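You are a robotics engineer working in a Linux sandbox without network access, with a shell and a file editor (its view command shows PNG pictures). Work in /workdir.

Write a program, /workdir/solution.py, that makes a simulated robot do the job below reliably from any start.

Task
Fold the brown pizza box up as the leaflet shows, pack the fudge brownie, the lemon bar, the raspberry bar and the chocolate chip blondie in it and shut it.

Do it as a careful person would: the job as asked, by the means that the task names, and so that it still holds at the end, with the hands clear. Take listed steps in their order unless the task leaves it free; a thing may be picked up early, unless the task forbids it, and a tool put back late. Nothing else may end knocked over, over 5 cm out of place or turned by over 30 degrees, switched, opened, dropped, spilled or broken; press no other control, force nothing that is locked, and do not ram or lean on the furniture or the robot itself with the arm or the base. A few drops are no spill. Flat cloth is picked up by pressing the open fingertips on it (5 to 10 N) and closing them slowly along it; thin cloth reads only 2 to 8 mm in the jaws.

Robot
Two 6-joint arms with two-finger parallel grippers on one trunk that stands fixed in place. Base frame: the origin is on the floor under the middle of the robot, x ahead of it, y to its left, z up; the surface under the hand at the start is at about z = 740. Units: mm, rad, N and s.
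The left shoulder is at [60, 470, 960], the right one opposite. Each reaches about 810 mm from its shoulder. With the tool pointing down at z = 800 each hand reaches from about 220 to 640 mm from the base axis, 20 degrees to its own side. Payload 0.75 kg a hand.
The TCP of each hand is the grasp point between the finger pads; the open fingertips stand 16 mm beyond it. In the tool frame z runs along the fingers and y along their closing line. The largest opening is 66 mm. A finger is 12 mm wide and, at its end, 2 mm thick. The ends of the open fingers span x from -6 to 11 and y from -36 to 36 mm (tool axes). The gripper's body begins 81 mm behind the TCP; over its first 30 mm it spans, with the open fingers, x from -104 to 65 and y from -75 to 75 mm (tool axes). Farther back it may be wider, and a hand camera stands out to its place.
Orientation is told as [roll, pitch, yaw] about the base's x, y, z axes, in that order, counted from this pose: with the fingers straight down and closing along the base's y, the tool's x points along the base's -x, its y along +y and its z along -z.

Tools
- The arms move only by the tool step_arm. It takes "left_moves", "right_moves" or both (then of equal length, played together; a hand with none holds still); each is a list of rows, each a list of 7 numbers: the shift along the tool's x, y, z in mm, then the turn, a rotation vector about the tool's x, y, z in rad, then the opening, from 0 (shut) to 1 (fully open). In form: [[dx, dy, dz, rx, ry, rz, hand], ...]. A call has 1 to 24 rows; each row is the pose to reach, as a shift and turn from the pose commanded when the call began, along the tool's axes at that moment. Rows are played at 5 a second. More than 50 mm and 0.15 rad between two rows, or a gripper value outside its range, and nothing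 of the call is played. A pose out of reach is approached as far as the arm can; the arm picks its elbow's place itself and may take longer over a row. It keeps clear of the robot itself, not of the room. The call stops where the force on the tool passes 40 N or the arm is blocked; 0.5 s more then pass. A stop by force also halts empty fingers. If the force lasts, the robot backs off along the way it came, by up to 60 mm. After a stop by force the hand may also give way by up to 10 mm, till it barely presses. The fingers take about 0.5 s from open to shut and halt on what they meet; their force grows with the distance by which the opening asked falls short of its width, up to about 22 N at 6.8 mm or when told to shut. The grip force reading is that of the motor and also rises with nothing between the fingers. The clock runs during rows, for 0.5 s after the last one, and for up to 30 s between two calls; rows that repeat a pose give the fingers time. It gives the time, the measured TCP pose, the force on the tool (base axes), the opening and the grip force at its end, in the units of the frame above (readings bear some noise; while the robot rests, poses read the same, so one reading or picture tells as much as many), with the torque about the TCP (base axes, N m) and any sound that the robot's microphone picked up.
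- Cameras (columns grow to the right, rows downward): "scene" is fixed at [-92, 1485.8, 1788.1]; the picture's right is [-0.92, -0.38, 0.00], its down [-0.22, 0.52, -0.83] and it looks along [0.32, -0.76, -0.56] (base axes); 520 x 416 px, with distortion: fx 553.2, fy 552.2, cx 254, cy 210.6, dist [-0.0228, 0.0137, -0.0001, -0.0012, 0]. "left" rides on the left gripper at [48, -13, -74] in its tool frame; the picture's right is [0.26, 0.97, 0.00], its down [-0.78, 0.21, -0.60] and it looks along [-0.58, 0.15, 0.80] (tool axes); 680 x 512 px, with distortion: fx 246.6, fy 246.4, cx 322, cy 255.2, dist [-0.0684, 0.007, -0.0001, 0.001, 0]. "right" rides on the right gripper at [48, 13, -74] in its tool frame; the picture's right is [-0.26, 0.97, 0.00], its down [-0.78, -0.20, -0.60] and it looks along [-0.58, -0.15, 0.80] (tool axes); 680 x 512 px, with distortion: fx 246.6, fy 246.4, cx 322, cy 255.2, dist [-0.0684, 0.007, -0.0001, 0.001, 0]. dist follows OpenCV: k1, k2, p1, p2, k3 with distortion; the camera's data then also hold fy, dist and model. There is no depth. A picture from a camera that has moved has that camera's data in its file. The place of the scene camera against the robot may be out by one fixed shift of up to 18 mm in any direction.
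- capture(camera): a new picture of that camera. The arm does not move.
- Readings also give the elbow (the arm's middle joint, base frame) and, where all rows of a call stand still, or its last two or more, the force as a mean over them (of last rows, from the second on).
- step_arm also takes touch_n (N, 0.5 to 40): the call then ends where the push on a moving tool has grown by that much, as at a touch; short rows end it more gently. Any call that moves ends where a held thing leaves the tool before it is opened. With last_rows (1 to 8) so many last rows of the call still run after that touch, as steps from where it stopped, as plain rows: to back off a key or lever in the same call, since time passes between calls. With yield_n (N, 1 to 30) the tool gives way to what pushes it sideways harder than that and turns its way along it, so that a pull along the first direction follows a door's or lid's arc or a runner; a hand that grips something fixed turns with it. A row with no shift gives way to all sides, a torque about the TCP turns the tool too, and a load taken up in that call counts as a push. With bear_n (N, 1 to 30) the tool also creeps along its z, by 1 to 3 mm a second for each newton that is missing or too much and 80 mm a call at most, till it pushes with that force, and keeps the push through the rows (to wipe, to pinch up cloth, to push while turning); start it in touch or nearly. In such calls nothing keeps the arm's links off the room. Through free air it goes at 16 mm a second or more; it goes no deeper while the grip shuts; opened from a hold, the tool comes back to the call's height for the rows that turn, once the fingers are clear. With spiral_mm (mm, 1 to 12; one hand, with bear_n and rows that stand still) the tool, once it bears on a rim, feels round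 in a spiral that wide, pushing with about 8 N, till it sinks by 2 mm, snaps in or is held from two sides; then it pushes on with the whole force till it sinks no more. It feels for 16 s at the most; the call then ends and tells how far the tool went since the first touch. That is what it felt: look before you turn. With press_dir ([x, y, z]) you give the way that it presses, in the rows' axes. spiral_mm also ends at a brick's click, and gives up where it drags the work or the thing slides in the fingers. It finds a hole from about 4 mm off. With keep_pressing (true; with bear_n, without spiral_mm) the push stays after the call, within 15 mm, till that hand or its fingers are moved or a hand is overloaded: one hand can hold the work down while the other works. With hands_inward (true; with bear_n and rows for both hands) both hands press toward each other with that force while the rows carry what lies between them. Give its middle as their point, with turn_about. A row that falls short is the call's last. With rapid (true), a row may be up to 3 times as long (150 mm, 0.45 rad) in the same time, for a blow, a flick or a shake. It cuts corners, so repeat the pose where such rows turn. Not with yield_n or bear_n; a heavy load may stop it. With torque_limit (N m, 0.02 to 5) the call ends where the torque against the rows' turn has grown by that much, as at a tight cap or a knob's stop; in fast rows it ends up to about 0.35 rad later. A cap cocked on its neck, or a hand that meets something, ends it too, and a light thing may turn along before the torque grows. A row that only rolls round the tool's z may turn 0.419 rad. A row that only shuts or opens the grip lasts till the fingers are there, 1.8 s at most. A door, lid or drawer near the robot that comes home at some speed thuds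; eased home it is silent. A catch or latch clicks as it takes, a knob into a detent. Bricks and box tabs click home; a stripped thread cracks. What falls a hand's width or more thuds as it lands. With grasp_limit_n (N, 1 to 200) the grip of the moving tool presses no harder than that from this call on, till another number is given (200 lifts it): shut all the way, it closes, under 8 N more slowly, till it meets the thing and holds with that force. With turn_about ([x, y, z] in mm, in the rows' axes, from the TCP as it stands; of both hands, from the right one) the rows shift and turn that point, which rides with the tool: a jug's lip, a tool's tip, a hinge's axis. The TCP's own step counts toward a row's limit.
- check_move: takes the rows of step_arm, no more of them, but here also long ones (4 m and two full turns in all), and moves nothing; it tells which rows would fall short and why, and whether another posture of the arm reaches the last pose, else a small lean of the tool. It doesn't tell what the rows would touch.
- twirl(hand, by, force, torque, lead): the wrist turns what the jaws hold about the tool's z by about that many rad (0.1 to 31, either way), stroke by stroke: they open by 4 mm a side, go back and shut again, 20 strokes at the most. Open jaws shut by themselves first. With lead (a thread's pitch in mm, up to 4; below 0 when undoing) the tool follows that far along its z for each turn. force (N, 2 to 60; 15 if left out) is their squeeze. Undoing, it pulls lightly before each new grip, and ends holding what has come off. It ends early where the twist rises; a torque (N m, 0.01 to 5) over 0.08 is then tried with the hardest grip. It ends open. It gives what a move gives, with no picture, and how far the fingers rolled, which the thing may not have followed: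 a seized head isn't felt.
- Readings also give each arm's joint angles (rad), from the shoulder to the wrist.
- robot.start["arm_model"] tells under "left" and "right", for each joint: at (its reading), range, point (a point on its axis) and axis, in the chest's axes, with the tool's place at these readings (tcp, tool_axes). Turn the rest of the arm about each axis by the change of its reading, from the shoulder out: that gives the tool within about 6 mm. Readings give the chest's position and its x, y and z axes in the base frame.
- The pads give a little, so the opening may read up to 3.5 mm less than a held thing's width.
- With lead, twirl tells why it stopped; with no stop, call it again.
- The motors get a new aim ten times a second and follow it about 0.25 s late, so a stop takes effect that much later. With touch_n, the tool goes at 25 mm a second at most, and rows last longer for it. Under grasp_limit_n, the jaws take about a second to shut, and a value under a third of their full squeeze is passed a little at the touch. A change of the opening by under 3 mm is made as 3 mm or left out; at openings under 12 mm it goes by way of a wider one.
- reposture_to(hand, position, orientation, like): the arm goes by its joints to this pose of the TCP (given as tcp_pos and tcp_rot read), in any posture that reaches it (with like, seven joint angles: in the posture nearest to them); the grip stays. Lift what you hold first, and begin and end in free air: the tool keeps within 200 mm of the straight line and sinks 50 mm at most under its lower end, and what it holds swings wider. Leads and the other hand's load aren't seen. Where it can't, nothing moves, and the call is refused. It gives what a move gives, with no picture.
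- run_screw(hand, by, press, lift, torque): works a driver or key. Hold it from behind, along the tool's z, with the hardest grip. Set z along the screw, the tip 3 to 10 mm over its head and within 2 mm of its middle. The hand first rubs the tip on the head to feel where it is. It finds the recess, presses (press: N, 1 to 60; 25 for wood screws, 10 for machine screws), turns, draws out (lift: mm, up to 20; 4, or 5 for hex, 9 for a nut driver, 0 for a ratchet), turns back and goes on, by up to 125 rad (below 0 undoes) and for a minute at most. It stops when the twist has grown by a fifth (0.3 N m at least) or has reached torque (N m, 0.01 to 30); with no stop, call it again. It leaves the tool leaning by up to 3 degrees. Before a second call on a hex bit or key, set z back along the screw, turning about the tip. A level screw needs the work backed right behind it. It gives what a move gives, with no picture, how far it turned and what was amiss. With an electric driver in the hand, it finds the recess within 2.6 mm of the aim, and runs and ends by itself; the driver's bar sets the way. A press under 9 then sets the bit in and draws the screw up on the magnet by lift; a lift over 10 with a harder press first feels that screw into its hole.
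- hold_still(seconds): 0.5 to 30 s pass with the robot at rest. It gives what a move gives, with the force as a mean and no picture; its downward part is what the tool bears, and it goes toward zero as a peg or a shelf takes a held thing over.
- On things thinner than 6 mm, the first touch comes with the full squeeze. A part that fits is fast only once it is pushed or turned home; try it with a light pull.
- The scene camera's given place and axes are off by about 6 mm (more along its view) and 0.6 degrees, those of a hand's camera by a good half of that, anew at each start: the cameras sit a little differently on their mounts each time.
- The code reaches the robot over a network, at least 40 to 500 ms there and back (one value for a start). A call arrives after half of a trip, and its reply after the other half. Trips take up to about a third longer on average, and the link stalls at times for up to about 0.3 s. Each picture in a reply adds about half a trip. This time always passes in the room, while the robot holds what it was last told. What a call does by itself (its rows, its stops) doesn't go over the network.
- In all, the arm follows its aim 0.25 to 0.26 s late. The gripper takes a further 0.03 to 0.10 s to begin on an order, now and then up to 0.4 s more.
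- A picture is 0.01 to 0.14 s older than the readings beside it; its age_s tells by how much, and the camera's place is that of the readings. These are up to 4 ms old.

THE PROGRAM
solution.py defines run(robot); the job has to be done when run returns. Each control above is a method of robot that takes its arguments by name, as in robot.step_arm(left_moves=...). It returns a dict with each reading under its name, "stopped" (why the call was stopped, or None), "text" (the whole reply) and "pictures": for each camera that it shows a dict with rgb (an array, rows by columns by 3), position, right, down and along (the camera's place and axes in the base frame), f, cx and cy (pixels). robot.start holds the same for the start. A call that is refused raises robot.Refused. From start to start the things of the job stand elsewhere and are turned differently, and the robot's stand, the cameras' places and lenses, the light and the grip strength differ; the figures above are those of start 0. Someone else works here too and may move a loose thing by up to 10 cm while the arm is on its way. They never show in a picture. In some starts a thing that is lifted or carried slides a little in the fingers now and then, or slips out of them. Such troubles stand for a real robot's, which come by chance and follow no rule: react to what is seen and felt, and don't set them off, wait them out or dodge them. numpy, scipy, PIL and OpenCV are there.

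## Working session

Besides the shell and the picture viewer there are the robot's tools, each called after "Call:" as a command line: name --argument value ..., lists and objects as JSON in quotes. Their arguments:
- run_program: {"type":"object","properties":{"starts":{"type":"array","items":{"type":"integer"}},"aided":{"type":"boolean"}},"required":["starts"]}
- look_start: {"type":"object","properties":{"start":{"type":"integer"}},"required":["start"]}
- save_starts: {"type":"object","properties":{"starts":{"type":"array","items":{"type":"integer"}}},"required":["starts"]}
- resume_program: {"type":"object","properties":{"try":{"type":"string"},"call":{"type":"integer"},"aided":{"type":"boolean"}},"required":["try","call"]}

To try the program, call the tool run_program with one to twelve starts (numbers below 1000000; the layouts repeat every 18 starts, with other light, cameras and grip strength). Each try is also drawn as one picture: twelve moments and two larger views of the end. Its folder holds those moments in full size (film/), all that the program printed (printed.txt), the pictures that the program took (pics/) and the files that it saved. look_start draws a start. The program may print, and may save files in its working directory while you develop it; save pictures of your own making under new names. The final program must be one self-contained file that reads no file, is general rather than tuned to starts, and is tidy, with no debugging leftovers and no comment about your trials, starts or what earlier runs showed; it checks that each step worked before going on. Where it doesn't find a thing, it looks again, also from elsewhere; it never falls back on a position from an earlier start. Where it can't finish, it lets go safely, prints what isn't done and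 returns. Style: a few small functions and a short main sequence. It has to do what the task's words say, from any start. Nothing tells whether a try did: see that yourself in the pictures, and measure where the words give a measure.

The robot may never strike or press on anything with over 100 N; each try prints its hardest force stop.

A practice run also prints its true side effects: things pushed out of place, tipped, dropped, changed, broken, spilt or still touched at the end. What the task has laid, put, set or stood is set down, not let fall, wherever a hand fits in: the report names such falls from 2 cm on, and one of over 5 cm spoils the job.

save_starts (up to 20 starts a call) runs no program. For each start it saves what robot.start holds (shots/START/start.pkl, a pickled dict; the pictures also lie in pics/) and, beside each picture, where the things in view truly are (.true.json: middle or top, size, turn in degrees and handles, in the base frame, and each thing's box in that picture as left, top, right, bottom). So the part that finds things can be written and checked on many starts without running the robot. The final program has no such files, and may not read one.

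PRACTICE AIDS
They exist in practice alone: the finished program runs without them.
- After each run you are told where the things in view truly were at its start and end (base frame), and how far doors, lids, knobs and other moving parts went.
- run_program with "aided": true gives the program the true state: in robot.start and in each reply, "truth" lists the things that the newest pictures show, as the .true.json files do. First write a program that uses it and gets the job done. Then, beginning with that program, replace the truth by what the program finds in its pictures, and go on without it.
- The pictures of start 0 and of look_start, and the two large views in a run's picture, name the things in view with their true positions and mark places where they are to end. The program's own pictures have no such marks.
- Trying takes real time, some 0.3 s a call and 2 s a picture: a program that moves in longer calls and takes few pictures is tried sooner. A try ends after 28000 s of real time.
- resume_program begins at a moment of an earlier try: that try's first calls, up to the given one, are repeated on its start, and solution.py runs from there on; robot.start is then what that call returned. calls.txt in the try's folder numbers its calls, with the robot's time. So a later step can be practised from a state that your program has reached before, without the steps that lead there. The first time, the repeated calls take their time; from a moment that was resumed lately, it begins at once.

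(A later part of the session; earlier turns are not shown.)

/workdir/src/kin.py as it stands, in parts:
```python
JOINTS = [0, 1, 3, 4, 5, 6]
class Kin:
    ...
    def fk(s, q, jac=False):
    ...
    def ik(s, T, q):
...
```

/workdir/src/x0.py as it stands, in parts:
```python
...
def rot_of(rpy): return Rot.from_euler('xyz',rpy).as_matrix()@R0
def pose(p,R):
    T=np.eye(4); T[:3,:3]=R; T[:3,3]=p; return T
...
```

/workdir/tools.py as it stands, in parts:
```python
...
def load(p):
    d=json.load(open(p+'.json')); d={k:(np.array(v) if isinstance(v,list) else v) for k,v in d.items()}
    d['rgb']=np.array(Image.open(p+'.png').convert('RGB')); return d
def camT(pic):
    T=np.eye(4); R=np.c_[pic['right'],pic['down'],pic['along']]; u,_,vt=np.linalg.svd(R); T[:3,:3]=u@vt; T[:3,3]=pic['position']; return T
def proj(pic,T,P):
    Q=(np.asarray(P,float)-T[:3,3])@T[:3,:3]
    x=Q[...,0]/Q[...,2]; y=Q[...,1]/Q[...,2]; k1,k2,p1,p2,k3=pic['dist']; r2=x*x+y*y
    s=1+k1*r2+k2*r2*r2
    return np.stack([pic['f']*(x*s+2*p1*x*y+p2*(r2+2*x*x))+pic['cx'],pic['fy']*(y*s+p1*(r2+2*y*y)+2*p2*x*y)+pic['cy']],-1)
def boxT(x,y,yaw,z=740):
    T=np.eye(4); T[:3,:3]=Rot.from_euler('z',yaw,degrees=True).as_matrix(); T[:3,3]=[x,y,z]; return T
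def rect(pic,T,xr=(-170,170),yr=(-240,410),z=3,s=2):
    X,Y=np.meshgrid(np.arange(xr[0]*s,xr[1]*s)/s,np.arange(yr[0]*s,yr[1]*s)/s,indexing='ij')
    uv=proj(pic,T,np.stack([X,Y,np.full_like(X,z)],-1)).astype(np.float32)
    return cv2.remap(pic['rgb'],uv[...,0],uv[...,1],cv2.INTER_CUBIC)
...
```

Call:
run_program --starts '[0,4,11]'

```text
start 0: the program ran to its end; ended at 168 s after 106 calls; force stops 0; side effects: none; picture: runs/004_start0/film.png
truly, at the start (base frame, mm): brown pizza box middle [458.0, 199.0, 741.0], turned 17.0 degrees; fudge brownie middle [595.0, -283.0, 754.0], turned 74.0 degrees; brown pizza box inside top [457.0, 201.0, 743.0], turned 17.0 degrees; lemon bar middle [619.0, -213.0, 754.0], turned 72.0 degrees; raspberry bar middle [491.0, -247.0, 754.0], turned 70.0 degrees; chocolate chip blondie middle [515.0, -177.0, 754.0], turned 68.0 degrees; brown pizza box left front ear middle [380.0, 48.0, 741.0], turned to -0.0 degrees (shut 90.0, open 0.0); brown pizza box left side middle [345.0, 165.0, 741.0], turned to 0.0 degrees (shut 90.0, open 0.0); brown pizza box front wall middle [493.0, 81.0, 741.0], turned to -0.0 degrees (shut 90.0, open 0.0); brown pizza box left back ear middle [309.0, 282.0, 741.0], turned to 0.0 degrees (shut 90.0, open 0.0); brown pizza box wall top middle [502.0, 52.0, 741.0], turned to -0.0 degrees (shut 90.0, open 0.0); brown pizza box inner wall middle [510.0, 24.0, 741.0], turned to -0.0 degrees (shut 90.0, open 0.0); air vent middle [360.0, -395.0, 751.0], turned -90.0 degrees; bottle collar middle [450.0, -395.0, 752.0], turned -90.0 degrees; small baking sheet middle [555.0, -230.0, 746.0], turned 71.0 degrees; brown pizza box back wall middle [422.0, 317.0, 741.0],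 turned to -0.0 degrees (shut 90.0, open 0.0)
truly, at the end (base frame, mm): brown pizza box middle [458.0, 199.0, 741.0], turned 17.0 degrees; fudge brownie middle [595.0, -283.0, 754.0], turned 74.0 degrees; brown pizza box inside top [457.0, 201.0, 743.0], turned 17.0 degrees; lemon bar middle [619.0, -213.0, 754.0], turned 72.0 degrees; raspberry bar middle [491.0, -247.0, 754.0], turned 70.0 degrees; chocolate chip blondie middle [515.0, -177.0, 754.0], turned 68.0 degrees; brown pizza box left back ear middle [309.0, 282.0, 741.0], turned to 0.0 degrees (shut 90.0, open 0.0); air vent middle [360.0, -395.0, 751.0], turned -90.0 degrees; brown pizza box left lid wing middle [284.0, 402.0, 741.0], turned to 0.0 degrees (shut 90.0, open 0.0); brown pizza box back wall middle [422.0, 317.0, 741.0], turned to -0.0 degrees (shut 90.0, open 0.0); handle ring middle [275.0, -450.0, 757.0], turned -90.0 degrees; brown pizza box left side middle [345.0, 165.0, 741.0], turned to 0.0 degrees (shut 90.0, open 0.0); bottle collar middle [450.0, -395.0, 752.0], turned -90.0 degrees; brown pizza box lid middle [388.0, 430.0, 741.0], turned to 0.0 degrees (shut 90.0, open 0.0); bottle nipple middle [350.0, -480.0, 758.0], turned -90.0 degrees; training bottle middle [435.0, -490.0, 789.0], turned -90.0 degrees
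truly, parts that move: brown pizza box left front ear turns from 90 (shut) to 0 (open) degrees: -0 at the start, -0 to -0 on the way, -0 at the end; brown pizza box left side turns from 90 (shut) to 0 (open) degrees: 0 at the start, 0 to 0 on the way, 0 at the end; brown pizza box front wall turns from 90 (shut) to 0 (open) degrees: -0 at the start, -0 to -0 on the way, -0 at the end; brown pizza box left back ear turns from 90 (shut) to 0 (open) degrees: 0 at the start, 0 to 0 on the way, 0 at the end; brown pizza box wall top turns from 90 (shut) to 0 (open) degrees: -0 at the start, -0 to -0 on the way, -0 at the end; brown pizza box inner wall turns from 90 (shut) to 0 (open) degrees: -0 at the start, -0 to -0 on the way, -0 at the end; brown pizza box back wall turns from 90 (shut) to 0 (open) degrees: -0 at the start, -0 to -0 on the way, -0 at the end; brown pizza box right back ear turns from 90 (shut) to 0 (open) degrees: 0 at the start, 0 to 0 on the way, 0 at the end
6.0304538534982095e-05 [5.74159284e-01 3.50617479e-01 1.82903918e+00 4.85204399e-04
 9.62533042e-01 5.73031820e-01]
0.019227035749554085 [ 0.78493121  0.10904039  2.42587709 -0.86732084  0.64629496  2.00194148]
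0.00015997496117951655 [ 0.57953174  0.62913605  1.56858367  0.78209441  0.60068468 -0.7073128 ]
1.9114644238157396e-05 [ 0.48519803  0.61947393  1.41427462 -0.08775804  1.59624285  0.44283437]
0.0001054260052552007 [5.74165054e-01 2.81983051e-01 1.78110077e+00 4.41732682e-04
 1.07917352e+00 5.73117584e-01]
0.01645276955430033 [ 0.78485925 -0.01735327  2.39009061 -0.72980547  0.75993495  1.82209731]
0.0022351801909544712 [ 0.5795478   0.55549816  1.54621514  0.69443749  0.67175483 -0.59845085]
0.00015102298787444715 [ 0.48520553  0.56316663  1.36923649 -0.08839877  1.69727237  0.43390577]

start 4: the program ran to its end; ended at 182 s after 106 calls; force stops 0; side effects: none; picture: runs/004_start4/film.png
truly, at the start (base frame, mm): brown pizza box middle [355.0, 160.0, 741.0], turned -21.0 degrees; fudge brownie middle [498.0, -179.0, 754.0], turned 107.0 degrees; brown pizza box inside top [356.0, 162.0, 743.0], turned -21.0 degrees; lemon bar middle [480.0, -106.0, 754.0], turned 105.0 degrees; raspberry bar middle [391.0, -205.0, 754.0], turned 103.0 degrees; chocolate chip blondie middle [373.0, -132.0, 754.0], turned 101.0 degrees; brown pizza box left side middle [245.0, 202.0, 741.0], turned to 0.0 degrees (shut 90.0, open 0.0); brown pizza box front wall middle [312.0, 45.0, 741.0], turned to -0.0 degrees (shut 90.0, open 0.0); small baking sheet middle [435.0, -156.0, 746.0], turned 104.0 degrees; brown pizza box wall top middle [301.0, 17.0, 741.0], turned to -0.0 degrees (shut 90.0, open 0.0); brown pizza box left front ear middle [202.0, 87.0, 741.0], turned to -0.0 degrees (shut 90.0, open 0.0); brown pizza box right side middle [466.0, 118.0, 741.0], turned to 0.0 degrees (shut 90.0, open 0.0); brown pizza box back wall middle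 [399.0, 275.0, 741.0], turned to -0.0 degrees (shut 90.0, open 0.0); brown pizza box inner wall middle [291.0, -11.0, 741.0], turned to -0.0 degrees (shut 90.0, open 0.0); brown pizza box right front ear middle [422.0, 4.0, 741.0], turned to -0.0 degrees (shut 90.0, open 0.0); brown pizza box left back ear middle [289.0, 317.0, 741.0], turned to 0.0 degrees (shut 90.0, open 0.0)
truly, at the end (base frame, mm): brown pizza box middle [355.0, 160.0, 741.0], turned -21.0 degrees; fudge brownie middle [498.0, -179.0, 754.0], turned 107.0 degrees; brown pizza box inside top [356.0, 162.0, 743.0], turned -21.0 degrees; lemon bar middle [480.0, -106.0, 754.0], turned 105.0 degrees; raspberry bar middle [391.0, -205.0, 754.0], turned 103.0 degrees; chocolate chip blondie middle [373.0, -132.0, 754.0], turned 101.0 degrees; brown pizza box left back ear middle [289.0, 317.0, 741.0], turned to 0.0 degrees (shut 90.0, open 0.0); air vent middle [360.0, -395.0, 751.0], turned -90.0 degrees; brown pizza box back wall middle [399.0, 275.0, 741.0], turned to -0.0 degrees (shut 90.0, open 0.0); brown pizza box left side middle [245.0, 202.0, 741.0], turned to 0.0 degrees (shut 90.0, open 0.0); brown pizza box left lid wing middle [341.0, 427.0, 741.0], turned to 0.0 degrees (shut 90.0, open 0.0); handle ring middle [275.0, -450.0, 757.0], turned -90.0 degrees; bottle collar middle [450.0, -395.0, 752.0], turned -90.0 degrees; brown pizza box lid middle [441.0, 386.0, 741.0], turned to 0.0 degrees (shut 90.0, open 0.0); bottle nipple middle [350.0, -480.0, 758.0], turned -90.0 degrees; training bottle middle [435.0, -490.0, 789.0], turned -90.0 degrees
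truly, parts that move: brown pizza box left side turns from 90 (shut) to 0 (open) degrees: 0 at the start, 0 to 0 on the way, 0 at the end; brown pizza box front wall turns from 90 (shut) to 0 (open) degrees: -0 at the start, -0 to -0 on the way, -0 at the end; brown pizza box wall top turns from 90 (shut) to 0 (open) degrees: -0 at the start, -0 to -0 on the way, -0 at the end; brown pizza box left front ear turns from 90 (shut) to 0 (open) degrees: -0 at the start, -0 to -0 on the way, -0 at the end; brown pizza box right side turns from 90 (shut) to 0 (open) degrees: 0 at the start, 0 to 0 on the way, 0 at the end; brown pizza box back wall turns from 90 (shut) to 0 (open) degrees: -0 at the start, -0 to -0 on the way, -0 at the end; brown pizza box inner wall turns from 90 (shut) to 0 (open) degrees: -0 at the start, -0 to -0 on the way, -0 at the end; brown pizza box right front ear turns from 90 (shut) to 0 (open) degrees: -0 at the start, -0 to -0 on the way, -0 at the end
3.1118722248236914e-05 [5.74154150e-01 3.50590639e-01 1.82903099e+00 4.95339389e-04
 9.62694169e-01 5.73032917e-01]
1.009556298016504e-05 [ 0.78499003  0.10904545  2.42557506 -0.86687161  0.64663532  2.00145156]
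0.016110361893494875 [ 0.57952293  0.62889091  1.56927494  0.78232131  0.60036112 -0.70759412]
6.248363790031274e-05 [ 0.48520001  0.61957361  1.41406014 -0.08772046  1.59648719  0.44279885]
0.003309179726339224 [5.74091394e-01 2.82170586e-01 1.78118562e+00 4.39227599e-04
 1.07889513e+00 5.73114655e-01]
8.366208665893677e-06 [ 0.78485092 -0.01700146  2.39007269 -0.73008493  0.75969043  1.82248325]
2.6930062460038448e-05 [ 0.57945737  0.55591041  1.54593454  0.69454985  0.67169122 -0.59862511]
0.001900414513511095 [ 0.48511042  0.56319753  1.36954302 -0.088415    1.69692778  0.43397227]

start 11: the program ran to its end; ended at 175 s after 106 calls; force stops 0; side effects: none; picture: runs/004_start11/film.png
truly, at the start (base frame, mm): brown pizza box middle [395.0, 150.0, 741.0], turned -17.0 degrees; fudge brownie middle [446.0, -160.0, 754.0], turned -78.0 degrees; brown pizza box inside top [395.0, 152.0, 743.0], turned -17.0 degrees; lemon bar middle [458.0, -234.0, 754.0], turned -80.0 degrees; raspberry bar middle [555.0, -143.0, 754.0], turned -82.0 degrees; chocolate chip blondie middle [567.0, -217.0, 754.0], turned -84.0 degrees; brown pizza box left front ear middle [246.0, 67.0, 741.0], turned to -0.0 degrees (shut 90.0, open 0.0); brown pizza box left side middle [281.0, 184.0, 741.0], turned to 0.0 degrees (shut 90.0, open 0.0); brown pizza box front wall middle [359.0, 32.0, 741.0], turned to -0.0 degrees (shut 90.0, open 0.0); brown pizza box wall top middle [350.0, 3.0, 741.0], turned to -0.0 degrees (shut 90.0, open 0.0); brown pizza box inner wall middle [342.0, -25.0, 741.0], turned to -0.0 degrees (shut 90.0, open 0.0); small baking sheet middle [507.0, -188.0, 746.0], turned -81.0 degrees; brown pizza box left back ear middle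 [317.0, 301.0, 741.0], turned to 0.0 degrees (shut 90.0, open 0.0); brown pizza box right front ear middle [472.0, -1.0, 741.0], turned to -0.0 degrees (shut 90.0, open 0.0); brown pizza box right side middle [508.0, 116.0, 741.0], turned to 0.0 degrees (shut 90.0, open 0.0); brown pizza box back wall middle [430.0, 268.0, 741.0], turned to -0.0 degrees (shut 90.0, open 0.0)
truly, at the end (base frame, mm): brown pizza box middle [395.0, 150.0, 741.0], turned -17.0 degrees; fudge brownie middle [446.0, -160.0, 754.0], turned -78.0 degrees; brown pizza box inside top [395.0, 152.0, 743.0], turned -17.0 degrees; lemon bar middle [458.0, -234.0, 754.0], turned -80.0 degrees; raspberry bar middle [555.0, -143.0, 754.0], turned -82.0 degrees; chocolate chip blondie middle [567.0, -217.0, 754.0], turned -84.0 degrees; brown pizza box left back ear middle [317.0, 301.0, 741.0], turned to 0.0 degrees (shut 90.0, open 0.0); brown pizza box left side middle [281.0, 184.0, 741.0], turned to 0.0 degrees (shut 90.0, open 0.0); air vent middle [410.0, -395.0, 751.0], turned -90.0 degrees; brown pizza box left lid wing middle [362.0, 416.0, 741.0], turned to 0.0 degrees (shut 90.0, open 0.0); brown pizza box back wall middle [430.0, 268.0, 741.0], turned to -0.0 degrees (shut 90.0, open 0.0); handle ring middle [325.0, -450.0, 757.0], turned -90.0 degrees; brown pizza box lid middle [464.0, 381.0, 741.0], turned to 0.0 degrees (shut 90.0, open 0.0); bottle nipple middle [400.0, -480.0, 758.0], turned -90.0 degrees; bottle collar middle [500.0, -395.0, 752.0], turned -90.0 degrees; small baking sheet middle [507.0, -188.0, 746.0], turned -81.0 degrees
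truly, parts that move: brown pizza box left front ear turns from 90 (shut) to 0 (open) degrees: -0 at the start, -0 to -0 on the way, -0 at the end; brown pizza box left side turns from 90 (shut) to 0 (open) degrees: 0 at the start, 0 to 0 on the way, 0 at the end; brown pizza box front wall turns from 90 (shut) to 0 (open) degrees: -0 at the start, -0 to -0 on the way, -0 at the end; brown pizza box wall top turns from 90 (shut) to 0 (open) degrees: -0 at the start, -0 to -0 on the way, -0 at the end; brown pizza box inner wall turns from 90 (shut) to 0 (open) degrees: -0 at the start, -0 to -0 on the way, -0 at the end; brown pizza box left back ear turns from 90 (shut) to 0 (open) degrees: 0 at the start, 0 to 0 on the way, 0 at the end; brown pizza box right front ear turns from 90 (shut) to 0 (open) degrees: -0 at the start, -0 to -0 on the way, -0 at the end; brown pizza box right side turns from 90 (shut) to 0 (open) degrees: 0 at the start, 0 to 0 on the way, 0 at the end
5.8581054577724564e-06 [5.74214891e-01 3.50618949e-01 1.82905005e+00 5.33558095e-04
 9.62643106e-01 5.73076188e-01]
0.0006902333467093862 [ 0.78519785  0.10940454  2.42552822 -0.86713569  0.64654658  2.0020143 ]
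0.0012498976833971143 [ 0.57941935  0.62903294  1.56910278  0.78255197  0.60051893 -0.70791831]
0.01854238233360909 [ 0.48520963  0.61936365  1.41442584 -0.08766028  1.59634366  0.44291308]
0.00026081601342252007 [5.74236424e-01 2.81960997e-01 1.78120909e+00 5.14613086e-04
 1.07906961e+00 5.73182661e-01]
0.019135378230245092 [ 0.78509607 -0.017122    2.39006272 -0.72984588  0.75984692  1.8224665 ]
0.0032619112639553703 [ 0.57954465  0.5557428   1.54598553  0.69456128  0.67176545 -0.59850542]
8.878745872079177e-05 [ 0.4852483   0.56291435  1.36961016 -0.0883439   1.69713121  0.43398395]
```

```bash
cd /workdir; cat > t1.py <<'EOF'
from tools import *
import pickle,glob
exec(open('src/x0.py').read()+open('src/kin.py').read())
np.set_printoptions(precision=1,suppress=True,linewidth=200)
for s in (0,4,11):
  LOG,st=pickle.load(open(f'runs/004_start{s}/log.pkl','rb'))
  for h in('left','right'):
    K=Kin(st['arm_model'][h],np.array([0,0,960.])); qp=K.at; D=[]
    for e in LOG:
        if e[1]!=h: continue
        r=e[3]; q=np.array(r[h+'_joint angles'])[JOINTS]; qc,_=K.ik(e[2],q)
        T,J=K.fk(q,True); J=J.copy(); J[:3]/=1000
        tau=J.T@np.r_[r[h+'_contact_force'],r[h+'_moment']]
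        D.append([qc-q,q-qp,tau,q]); qp=q
    D=np.array(D)
    print(s,h)
    for j in range(6):
        e=D[:,0,j]*1000; m=D[:,1,j]; t=D[:,2,j]
        a=np.polyfit(e,t,1)
        print(f'  j{j+1} up {e[m>.01].mean():.1f}+-{e[m>.01].std():.1f} down {e[m<-.01].mean():.1f}+-{e[m<-.01].std():.1f}  Kp {a[0]*1000:.1f} off {a[1]:.2f} res {np.std(t-np.polyval(a,e)):.2f}')
    if s==0 and h=='left':
        for d in D[:40]: print(d[0]*1000,np.sign(d[1]).astype(int),d[2][1:3])
EOF
python3 t1.py
```

```text
0 left
  j1 up 2.4+-2.5 down -2.4+-2.1  Kp -0.5 off 0.06 res 0.29
  j2 up 14.3+-3.7 down -22.1+-13.1  Kp -13.8 off 0.04 res 0.44
  j3 up 6.9+-4.2 down -10.4+-4.0  Kp -90.4 off -0.11 res 0.52
  j4 up -7.5+-4.7 down -12.7+-6.0  Kp -0.6 off -0.00 res 0.12
  j5 up 6.7+-4.9 down -4.9+-4.9  Kp 11.4 off -0.04 res 0.51
  j6 up 8.5+-6.4 down 1.7+-6.3  Kp -0.4 off 0.00 res 0.03
[ -4.8  18.6   3.   -6.5 -11.5  -3. ] [-1 -1  1  1 -1 -1] [-0.4 -0.5]
[  1.6  17.5   4.8 -13.   -3.5   2. ] [ 1  1  1 -1 -1 -1] [-0.7 -0.6]
[  3.2 -20.7  -7.7  -4.2   2.    8.1] [ 1  0 -1  1  1 -1] [0.9 0.4]
[ -0.3 -28.2  -1.7 -13.6  -7.3   4.2] [-1 -1 -1 -1 -1 -1] [ 0.6 -0.1]
[  5.4  13.7   5.4 -10.    4.3  15.7] [1 1 1 1 1 1] [-0.6 -0.8]
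[  0.1 -24.4   6.8 -14.9  -4.1  10.4] [-1 -1  1 -1 -1  1] [-0.2 -1.3]
[  0.8  11.4  -7.5 -16.3   4.9   0.1] [ 1  1 -1 -1  1 -1] [0.5 1.5]
[  2.5 -25.7   7.6 -13.8  -4.6   2.7] [ 1 -1  1 -1 -1 -1] [ 0.1 -1.1]
[ -0.3  16.8   1.9 -10.9   5.6  13.9] [-1  1  1  1  1  1] [0.2 0.3]
[ -1.7 -23.8 -10.7  -8.1  -8.7  -0. ] [-1 -1 -1  1 -1 -1] [0.9 0.7]
[  0.5 -22.4   3.2 -12.3   2.5  15.1] [-1 -1  0  1  1  1] [-0.1 -1.4]
[  3.3  18.7   1.9 -13.1   8.6   0.7] [ 1  1  1 -1  1 -1] [-0.8 -0.4]
[ -3.3  13.9 -15.  -16.2  -0.5   9.9] [-1  1 -1 -1 -1 -1] [0.  1.3]
[  4.9  -9.9   9.9 -17.4   7.3  14. ] [ 1 -1  1 -1 -1  1] [ 0.1 -1. ]
[ -0.3  -8.2   7.7 -13.3  -5.6  11. ] [ 1 -1  1  1 -1  1] [ 0.  -1.1]
[ -0.7   9.  -14.5 -14.   12.4   0. ] [-1 -1 -1 -1  1 -1] [0.6 1.1]
[  1.9  20.8   0.7 -10.    5.1   0.8] [-1  1  1 -1 -1 -1] [-0.7 -0.7]
[  2.1 -12.1  -1.2  -3.7  12.7   9.1] [-1 -1  1  1  1  1] [ 0.5 -0.2]
[  1.  -12.3  -9.8  -9.6  -1.2  -3.6] [ 1 -1 -1 -1 -1 -1] [0.4 0.3]
[-7.5 19.3  7.3 -7.5  2.9  1. ] [-1  1  1 -1 -1  1] [-0.5 -0.8]
[  1.3 -12.2  -7.4 -11.6   5.   10. ] [ 1 -1 -1  1  1 -1] [0.8 0.6]
[  6.6  15.8  15.6 -20.4  -3.5  11.6] [ 1  1  1 -1 -1 -1] [-0.4 -0.4]
[ -3.3  10.1  -5.9 -10.   14.   10.6] [ 1  1 -1  1  1  1] [0.2 0.9]
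[ -1.4 -13.6  13.  -14.3  -5.3   7. ] [-1 -1  1 -1 -1  1] [ 0.2 -0.8]
[-3.8 15.  -9.6  1.1 11.5 -6.4] [-1  0 -1  1  1 -1] [0.4 1.4]
[ -2.   -8.   -7.  -25.1  -3.6  19.6] [-1 -1 -1 -1 -1  1] [0.8 0.5]
[ -3.5  15.1 -11.4  -2.9   1.7  -7.3] [-1  1 -1  1 -1 -1] [-0.2  0.8]
[ 2.   7.  -1.6 -3.  -5.4 -3.5] [ 1  1 -1 -1  1  1] [-0.2  0.8]
[ -0.6 -22.3  13.4  -3.1 -14.8 -14.6] [ 0  0  1 -1 -1 -1] [ 0.1 -1.4]
[ -1.1 -33.8  -6.9  -8.1  -7.7   7.6] [-1 -1 -1  1 -1 -1] [1.3 1. ]
[  0.9 -33.6   9.8   3.5   3.   -5.5] [ 1 -1  1  1  1  1] [ 0.6 -0.9]
[-2.6 11.1 -9.7 -9.3 -9.6  2.7] [-1  1 -1  1 -1 -1] [-0.2  0.9]
[ -4.3 -32.3   5.1 -11.    8.2   7.7] [ 0 -1  1 -1  1  1] [ 0.6 -0.8]
[ -2.2  13.4 -17.5  -9.8  -9.    2.1] [-1  1 -1  1 -1 -1] [-0.7  0.3]
[-0.9 -5.5 -5.7  1.2 -2.7 -2.6] [ 1  1 -1 -1  1  1] [0.5 1. ]
[ -5.4  -5.5   3.6 -22.6  -6.4   8.1] [-1  0  1 -1 -1 -1] [-0.1 -0.6]
[ -3.6  -0.3 -18.4 -16.1  -3.1  17.5] [-1  0 -1  1 -1  1] [-0.2  0.5]
[ -2.7 -18.5 -10.6  -2.2   5.4  -4.1] [ 1 -1 -1 -1  1  1] [1.  1.1]
[ -0.1 -33.1 -12.1 -20.  -10.2  12.7] [-1 -1 -1 -1 -1 -1] [1.2 0.9]
[ -1.8  13.5  -9.7 -12.8   8.2  13.8] [-1  1 -1 -1  1  1] [0.3 1.5]
0 right
  j1 up 3.2+-2.6 down -3.2+-1.7  Kp -18.2 off -0.09 res 0.25
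  j2 up 13.8+-3.4 down -25.4+-8.4  Kp -15.0 off 0.00 res 0.41
  j3 up 8.4+-3.2 down -8.6+-3.7  Kp -78.9 off -0.02 res 0.48
  j4 up -1.3+-3.6 down -9.9+-3.9  Kp -2.3 off -0.00 res 0.13
  j5 up 4.5+-4.8 down -5.6+-5.3  Kp -4.4 off -0.05 res 0.51
  j6 up 8.2+-5.6 down -1.1+-4.3  Kp -0.4 off 0.01 res 0.03
4 left
  j1 up 2.1+-2.9 down -2.8+-2.1  Kp -7.7 off 0.04 res 0.23
  j2 up 11.8+-3.1 down -22.3+-6.9  Kp -15.2 off 0.03 res 0.45
  j3 up 10.4+-4.2 down -8.8+-4.4  Kp -84.0 off 0.08 res 0.55
  j4 up -1.7+-5.0 down -8.2+-5.1  Kp 1.8 off 0.01 res 0.13
  j5 up 5.3+-4.7 down -3.8+-5.4  Kp 0.7 off -0.09 res 0.53
  j6 up 6.0+-4.5 down -0.9+-6.0  Kp -0.7 off 0.00 res 0.02
4 right
  j1 up 2.7+-2.2 down -2.7+-2.4  Kp -6.8 off -0.03 res 0.30
  j2 up 13.8+-3.6 down -22.2+-6.9  Kp -13.4 off 0.08 res 0.40
  j3 up 7.7+-4.1 down -8.3+-5.1  Kp -75.6 off -0.02 res 0.52
  j4 up 1.7+-3.5 down -3.3+-5.2  Kp -3.0 off 0.01 res 0.12
  j5 up 4.2+-3.6 down -4.8+-5.0  Kp -8.7 off -0.09 res 0.52
  j6 up 4.1+-4.9 down -2.1+-4.5  Kp -0.9 off 0.00 res 0.02
11 left
  j1 up 2.4+-3.2 down -3.6+-3.4  Kp -8.5 off 0.02 res 0.27
  j2 up 10.7+-4.8 down -23.4+-7.9  Kp -14.3 off 0.01 res 0.42
  j3 up 9.1+-5.1 down -8.1+-6.4  Kp -64.6 off 0.09 res 0.56
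  j4 up -7.3+-3.8 down -13.5+-5.4  Kp -6.1 off -0.07 res 0.12
  j5 up 5.1+-5.8 down -5.5+-7.2  Kp -0.1 off -0.04 res 0.47
  j6 up 8.4+-5.0 down 2.6+-4.9  Kp -0.4 off 0.00 res 0.02
11 right
  j1 up 4.8+-3.4 down -2.7+-2.1  Kp -2.0 off 0.02 res 0.31
  j2 up 12.7+-5.3 down -23.8+-6.6  Kp -14.8 off 0.10 res 0.36
  j3 up 7.2+-4.7 down -4.7+-5.1  Kp -69.5 off 0.17 res 0.51
  j4 up -2.8+-5.2 down -10.4+-4.4  Kp -5.1 off -0.02 res 0.11
  j5 up 5.5+-5.9 down -7.9+-6.5  Kp -15.9 off -0.09 res 0.49
  j6 up 7.5+-6.5 down 0.2+-5.0  Kp 0.0 off -0.00 res 0.02
```

```bash
cd /workdir; cat > t1.py <<'EOF'
from tools import *
import pickle,glob
from scipy.optimize import least_squares
exec(open('src/x0.py').read()+open('src/kin.py').read())
np.set_printoptions(precision=1,suppress=True,linewidth=200)
for s in (0,4,11):
  LOG,st=pickle.load(open(f'runs/004_start{s}/log.pkl','rb'))
  for h in('left','right'):
    K=Kin(st['arm_model'][h],np.array([0,0,960.]))
    T0=pose(st[h+'_tcp_pos'],rot_of(st[h+'_tcp_rot']))
    E=[e for e in LOG if e[1]==h]
    Q=np.array([np.array(e[3][h+'_joint angles'])[JOINTS] for e in E]); M=np.diff(np.vstack([K.at,Q]),axis=0)
    Js=[K.fk(q,True) for q in Q]
    ok=np.abs(M)>0.02
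    # lever arms for the gravity torque
    G=np.array([[0,abs(np.hypot(*(T[:2,3]-K.point[1][:2])))/500-1,0,0,0,0] for T,J in Js])
    def res(x,out=False):
        C0=pose(T0[:3,3]+x[:3],Rot.from_rotvec(x[3:6]/1000).as_matrix()@T0[:3,:3]); X=C0@np.linalg.inv(T0)
        D=[]
        for e,(T,J) in zip(E,Js):
            Tr=pose(e[3][h+'_tcp_pos'],rot_of(e[3][h+'_tcp_rot']))
            C=X@e[2]; D.append(1000*np.linalg.solve(J,np.r_[C[:3,3]-Tr[:3,3],Rot.from_matrix(C[:3,:3]@Tr[:3,:3].T).as_rotvec()]))
        D=np.array(D); r=(D-np.sign(M)*x[6:12]-G*np.sign(M)*x[12]-G*x[13]-np.array([0,x[14],0,0,0,0]))*ok
        return (r,D) if out else r.ravel()
    x=least_squares(res,np.zeros(15)).x; r,D=res(x,True)
    print(s,h,st[h+'_tcp_rot'],x,'rms',np.sqrt((r**2).sum(0)/ok.sum(0)))
    if s==0 and h=='left':
        for d,m,q in list(zip(D,M,Q))[:28]: print(d,np.round(m*1000).astype(int),q)
EOF
python3 t1.py
```

```text
0 left [0.01, 0.005, -0.002] [  0.3   0.2   1.6  -6.3   4.6   0.8   2.7  20.9   8.7   3.1   6.1   4.   14.4 -23.6  -8.7] rms [2.1 8.1 4.2 6.  4.3 6.3]
[ -5.5  18.8   4.5   3.  -11.   -8.4] [-486  -30  745    7 -737 -487] [0.6 0.3 1.8 0.  1.  0.6]
[ 1.5 16.4  4.9 -1.6 -3.6 -5. ] [  6  62  64 -66 -89 -73] [ 0.6  0.4  1.9 -0.1  0.9  0.5]
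[  2.6 -20.7  -9.7   4.    5.1   4.1] [  22    0 -110  106  166   -6] [0.6 0.4 1.8 0.  1.1 0.5]
[ -1.5 -28.1  -0.3  -4.2  -7.3  -2.1] [ -48  -69   -2 -106 -138  -28] [ 0.6  0.3  1.8 -0.1  0.9  0.5]
[ 5.  12.8  6.2 -1.3  6.2 11.1] [ 41  52  18 150 112 140] [0.6 0.4 1.8 0.1 1.  0.6]
[ -0.4 -24.8   5.8  -5.5  -2.2   6.9] [ -48  -51   63   -4 -112   11] [0.6 0.3 1.9 0.1 0.9 0.6]
[ 1.1 10.5 -7.5 -6.9  5.3 -4.4] [   7   75  -82 -117  136  -13] [ 0.6  0.4  1.8 -0.   1.   0.6]
[  1.9 -27.    9.4  -3.5  -3.7  -1.6] [ 47 -57  68 -14 -38 -73] [ 0.6  0.3  1.8 -0.   1.   0.5]
[ 0.1 15.4  2.  -2.3  6.1  9.4] [-14  57  21  18  20 120] [ 0.6  0.4  1.9 -0.   1.   0.7]
[ -2.9 -23.9 -11.7   2.3  -5.8  -5.7] [ -40  -78  -96  131 -122 -164] [0.6 0.3 1.8 0.1 0.9 0.5]
[ -1.3 -23.1   4.4  -2.8   3.2   8.8] [ -2  -7   0   3  13 149] [0.6 0.3 1.8 0.1 0.9 0.6]
[ 4.4 17.4  3.8 -6.1  7.7 -2. ] [  57   85  125  -54  130 -159] [0.6 0.4 1.9 0.1 1.1 0.5]
[ -4.1  13.7 -13.7  -6.3  -1.5   5.2] [ -64    2  -85 -105 -150  -12] [ 0.5  0.4  1.8 -0.1  0.9  0.5]
[  5.  -11.2  10.3  -4.5   3.1   4.6] [ 237 -284  606 -799 -263 1520] [ 0.8  0.1  2.4 -0.8  0.6  2. ]
[ 2.1 -9.4  6.9 -1.9 -8.3  4.7] [ 18 -58  24  79 -53  98] [ 0.8  0.1  2.4 -0.8  0.6  2.1]
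[ -0.7   7.4 -14.4  -3.1  10.4  -3.9] [ -34   -3  -68  -13   96 -131] [ 0.8  0.1  2.4 -0.8  0.7  2. ]
[ 1.4 19.2 -1.1  3.   1.5 -9.7] [  -1   80    5 -160 -110   -4] [ 0.8  0.1  2.4 -0.9  0.6  2. ]
[  1.5 -13.8  -2.    7.8  10.7   2.1] [-19 -56   2 152 151  82] [ 0.7  0.1  2.4 -0.8  0.7  2. ]
[  2.2 -14.2 -10.9  -0.5  -4.   -8.1] [ 75  -2  -5 -35 -20 -63] [ 0.8  0.1  2.4 -0.8  0.7  2. ]
[-5.3 17.8  6.7  2.6 -0.7 -5.1] [-65  37 108 -67  -3  91] [ 0.8  0.1  2.5 -0.9  0.7  2.1]
[  1.5 -13.1  -9.2   1.2   2.4   1.4] [   9  -30 -112  130    7  -15] [ 0.8  0.1  2.4 -0.8  0.7  2. ]
[ 8.8 14.5 13.7 -6.8 -5.9  3.6] [  52   67   94 -180 -152 -138] [ 0.8  0.2  2.5 -0.9  0.6  1.9]
[ 0.2  8.5 -6.7  0.3 11.6  5.2] [  4   1  -3  29 171  14] [ 0.8  0.2  2.5 -0.9  0.7  1.9]
[ -1.2 -15.9  11.7  -1.5 -10.   -0.9] [ -6  -7  21  -8 -44 157] [ 0.8  0.1  2.5 -0.9  0.7  2.1]
[ -3.4  13.6 -12.1  13.8  10.2 -15.9] [  -7    0  -16  125   25 -168] [ 0.8  0.1  2.5 -0.8  0.7  1.9]
[ -0.5  -9.2  -7.5 -14.7  -6.6  14.4] [ -36  -71   -9 -125  -21  129] [ 0.8  0.1  2.5 -0.9  0.7  2. ]
[ -3.2  14.1 -10.5   9.5   4.9 -14.5] [ -187   537  -877  1708   -87 -2740] [ 0.6  0.6  1.6  0.8  0.6 -0.7]
[ 3.7  8.  -2.4  5.4 -2.8 -7.4] [ 28  74 -37 -35  42  87] [ 0.6  0.7  1.5  0.8  0.6 -0.6]
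0 right [-0.007, 0.005, 0.0] [ -1.2  -1.1   5.5  11.3  -7.6   1.    3.5  24.2   8.7   4.7   5.1   5.5  17.7 -31.9 -25.8] rms [2.2 3.1 4.  4.2 4.9 5. ]
4 left [0.012, 0.009, 0.0] [  0.1  -0.3   3.8  -9.3  -4.9  -0.5   3.   20.6   9.6   4.4   4.7   4.1  15.6 -11.8 -13.9] rms [2.  3.6 4.4 4.7 4.5 5.3]
4 right [-0.007, 0.009, 0.002] [ -0.5  -0.2   2.3   3.2  -3.6  -0.1   2.8  22.8   8.3   2.9   4.7   3.3  22.6 -20.8 -15.1] rms [2.2 4.  5.1 4.6 4.9 5.1]
11 left [0.012, 0.005, 0.0] [ -0.4   0.2   4.2 -10.9  -0.8  -0.7   3.   20.1   8.7   4.3   5.6   3.1  11.  -15.8 -15.6] rms [3.5 4.5 5.7 5.  5.5 5.2]
11 right [-0.01, 0.007, 0.0] [ -0.2  -0.7   4.9  10.6  -5.   -0.    3.7  20.    6.7   4.2   7.1   3.4   9.2 -23.4 -19.4] rms [2.8 4.1 4.9 5.5 5.9 6.1]
```

```bash
cd /workdir; cat > t2.py <<'EOF'
from tools import *
import glob,pickle
from scipy.optimize import least_squares
from scipy.ndimage import map_coordinates, gaussian_filter
np.set_printoptions(precision=1,suppress=True,linewidth=200)
segs=[((144.7,-90),(144.7,90)),((142.5,98),(142.5,130)),((142.5,-130),(142.5,-98)),((130,154),(98,154)),((98,-154),(130,-154)),((86.3,-205),(86.3,-160)),((0,-209),(30,-209)),((131,212),(131,306)),((65,377.5),(0,377.5))]
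crease=[((91.4,-85),(91.4,85)),((0,-96.5),(25,-96.5)),((0,96.7),(85,96.7)),((0,149.8),(80,149.8))]
def samples(segs):
    P=[];N=[];I=[]
    for i,(a,b) in enumerate(segs):
        a=np.array(a,float);b=np.array(b,float);d=b-a;L=np.linalg.norm(d);n=np.array([d[1],-d[0]])/L
        for sg in(1,-1):
            for t in np.linspace(0,1,int(L/4)+2):
                p=a+t*d;P.append([p[0]*sg,p[1],2.6]);N.append([n[0]*sg,n[1],0]);I.append(i)
    return np.array(P),np.array(N),np.array(I)
P,N,I=samples(segs)
def fit(pic,T):
    rgb=pic['rgb'].astype(np.float32); br=gaussian_filter(np.log((rgb[...,0]+8)/(rgb[...,2]+8)),0.7); V=rgb.max(-1)
    bl=gaussian_filter(np.log(rgb[...,2]+8),0.7)
    for rad in (20,12,6,3,2):
        s=np.linspace(-rad,rad,41); uv=proj(pic,T,P[:,None]+s[None,:,None]*N[:,None])
        ok=((uv>3)&(uv<[676,508])).all((1,2))&(((P-T[:3,3])@T[:3,2])>30)
        b=map_coordinates(bl,[uv[...,1],uv[...,0]],order=1); v=map_coordinates(V,[uv[...,1],uv[...,0]],order=1); c=map_coordinates(br,[uv[...,1],uv[...,0]],order=1)
        g=np.gradient(b,axis=1); k=g.argmax(1); ok&=(c[:,0]>0.3)&(c[:,-1]<0.25)&(v[:,-1]>100)
        w=np.clip(g-0.5*g.max(1,keepdims=True),0,None); off=(w*s).sum(1)/(w.sum(1)+1e-9)
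        tgt=proj(pic,T,P+off[:,None]*N)[ok]; tn=proj(pic,T,P+np.cross(N,[0,0,1]))-proj(pic,T,P); tn/=np.linalg.norm(tn,axis=1)[:,None]; nn=np.c_[tn[:,1],-tn[:,0]][ok]
        def app(x):
            D=np.eye(4); D[:3,:3]=Rot.from_rotvec(x[3:]/300).as_matrix(); D[:3,3]=x[:3]; return T@D
        x=least_squares(lambda x:np.r_[((proj(pic,app(x),P[ok])-tgt)*nn).sum(1),x*0.02],np.zeros(6),loss='soft_l1',f_scale=0.7).x
        T=app(x)
    return T,off,ok
B=boxT(458,199,17); out=[]
fs=sorted(glob.glob('runs/002_start0/pics/*left.png'))+sorted(glob.glob('runs/003_start0/pics/*left.png'))[1:]
R=[]
for f in fs:
    p=load(f[:-4]); T0=np.linalg.inv(B)@camT(p); T,off,ok=fit(p,T0)
    d=B@T; print(f[-12:],ok.sum(),d[:3,3]-p['position'],np.degrees(Rot.from_matrix(d[:3,:3]@camT(p)[:3,:3].T).as_rotvec()),[round(float(np.median(off[ok&(I==i)])),1) if (ok&(I==i)).sum()>3 else None for i in range(len(segs))])
    R.append((p,T))
pickle.dump(R,open('v/fits.pkl','wb'))
EOF
python3 t2.py
```

```text
000_left.png 251 [5.4 3.2 4.1] [-0.3 -0.3  0.2] [-0.2, -0.1, 0.3, -0.0, 0.1, 0.6, -0.2, 0.4, -0.0]
002_left.png 155 [3.  2.2 1. ] [ 0.  -0.4  0.4] [0.1, None, 0.7, -0.6, -0.4, 0.6, -0.3, 0.1, 0.1]
005_left.png 244 [ 3.9  4.5 -0.8] [ 0.  -0.1  0.2] [-0.1, -0.0, 0.4, -0.4, -0.2, 0.5, None, 0.5, -0.1]
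007_left.png 166 [ 2.6  3.  -2.3] [0.2 0.  0.1] [-0.1, -0.1, None, 0.5, None, None, None, 0.5, -0.6]
010_left.png 180 [ 0.9 -0.3 -1. ] [ 0.5 -0.6  0. ] [-0.0, -0.1, 0.2, -0.4, 0.1, 0.4, None, 0.3, None]
003_left.png 185 [ 4.   1.1 -0.5] [ 0.3 -0.1  0.1] [-0.2, -0.2, 0.3, -0.1, 0.2, 0.8, -0.2, 0.2, 0.0]
006_left.png 119 [-0.9  1.7 -1.4] [ 0.5 -0.7 -0.1] [-0.2, -0.4, -0.0, 0.1, 0.1, 0.4, None, 0.0, -0.0]
008_left.png 105 [ 0.4 -0.3 -2.2] [ 1.  -0.4  0.1] [0.0, None, None, 0.1, None, None, None, 0.0, -0.0]
011_left.png 194 [2.5 2.1 1.3] [ 0.1 -0.5  0.4] [-0.2, -0.1, 0.2, 0.4, 0.1, 0.7, 0.0, 0.4, -0.1]
013_left.png 43 [-33.9  38.2  12.5] [-4.1 -2.2 -0.4] [None, None, None, None, 0.0, 0.0, None, None, 0.0]
016_left.png 76 [-22.9  15.1  11.7] [-1.6 -2.4 -2.6] [0.0, None, 0.1, None, None, None, None, 0.0, -0.0]
018_left.png 40 [-58.1 -26.6  29.8] [ 7.2 -3.4  7.5] [None, None, None, None, 0.0, 0.1, -0.1, None, None]
021_left.png 173 [ 1.2  1.9 -1.6] [ 0.4 -0.2 -0.1] [-0.2, -0.2, 0.3, 0.0, -0.0, None, None, 0.3, -0.0]
023_left.png 135 [-3.5 -0.5 -1.7] [ 0.5 -1.4 -0.1] [-0.1, -0.2, 0.2, 0.1, 0.0, 0.2, None, 0.1, 0.1]
026_left.png 112 [ 1.  -0.  -0.4] [-0.1 -0.3  0.2] [-0.0, 0.1, 0.2, -0.0, None, None, None, None, None]
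030_left.png 99 [-0.4  1.8 -0.9] [0.7 0.1 0.1] [-0.0, 0.1, None, 0.0, None, None, None, None, None]
032_left.png 72 [ 2.5  1.5 -2.8] [ 0.5  1.1 -0.3] [None, -0.0, None, -0.1, None, None, None, -0.0, None]
```

```bash
cd /workdir; cat >> t2.py <<'EOF'
acc=[]
for i,(p,T) in enumerate(R):
    if i in (0,9,10,11): continue
    for flip in (0,1):
        im=rect(p,T,xr=(-160,160),yr=(-225,390),z=2.6,s=3).astype(np.float32)
        X,Y=np.meshgrid(np.arange(-480,480)/3,np.arange(-675,1170)/3,indexing='ij'); d=np.sqrt((X-T[0,3])**2+(Y-T[1,3])**2+T[2,3]**2)
        from scipy.ndimage import binary_erosion,binary_closing
        good=binary_erosion(gaussian_filter(im.max(-1),5)>85,iterations=8)
        w=good/(d/200)**8
        if flip: im=np.roll(im[::-1],1,0); w=np.roll(w[::-1],1,0)
        acc.append((im*w[...,None],w))
im=sum(a for a,_ in acc)/(sum(w for _,w in acc)[...,None]+1e-9)
im=np.ascontiguousarray(im[470:].astype(np.uint8))
im=np.vstack([im[:,:1000],im[:,845:]]); im=cv2.resize(im,None,fx=1.5,fy=1.5,interpolation=cv2.INTER_CUBIC)
Image.fromarray(im).save('v/a.png')
for s in range(18):
    d={}
    for t in json.load(open(f'shots/{s}/pics/000_scene.true.json'))['things']: d[t['name']]=t
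    b=d['brown pizza box']; B=boxT(*b['centre'][:2],b['yaw']); p=load(f'shots/{s}/pics/000_left'); T,off,ok=fit(p,np.linalg.inv(B)@camT(p)); d=B@T
    print(s,ok.sum(),d[:3,3]-p['position'],np.degrees(Rot.from_matrix(d[:3,:3]@camT(p)[:3,:3].T).as_rotvec()))
EOF
python3 t2.py | tail -18
```

```text
0 251 [5.4 3.2 4.1] [-0.3 -0.3  0.2]
1 3 [-89.1  56.3  48.3] [-34.2  -8.1  -1.8]
2 222 [ 1.6 -0.9  0.3] [ 0.1 -0.4 -0.1]
3 169 [15.6 -4.3 13.5] [-1.9  3.7  3.2]
4 199 [7.2 4.5 8.1] [ 0.2  3.  -0.4]
5 45 [ -5.1 204.7 -64.5] [-18.4  -4.2  -6.1]
6 236 [-0.6 -0.4  6.5] [-1.6  1.6  3.7]
7 100 [29.4  4.5  8.3] [-1.   3.2  1.5]
8 151 [24.9  2.7  6.3] [3.  1.6 1.2]
9 173 [-1.2  1.4  9.7] [-3.   1.8  0.8]
10 146 [15.9  1.1  1.9] [ 1.5  0.8 -3.1]
11 201 [ 1.6 -6.  13.5] [-1.7  0.   4. ]
12 171 [-2.1  3.5  0.4] [ 0.3 -0.9 -2.5]
13 176 [0.4 1.6 1.3] [1.7 0.3 3. ]
14 237 [9.4 1.1 1. ] [-2.1  3.   0.4]
15 197 [ 5.3 10.   1.9] [ 1.5  3.  -2. ]
16 225 [-5.   7.2  4.8] [-3.2  0.6 -1.1]
17 153 [-1.8  0.1  1.3] [ 2.1 -1.7 -2.6]
```

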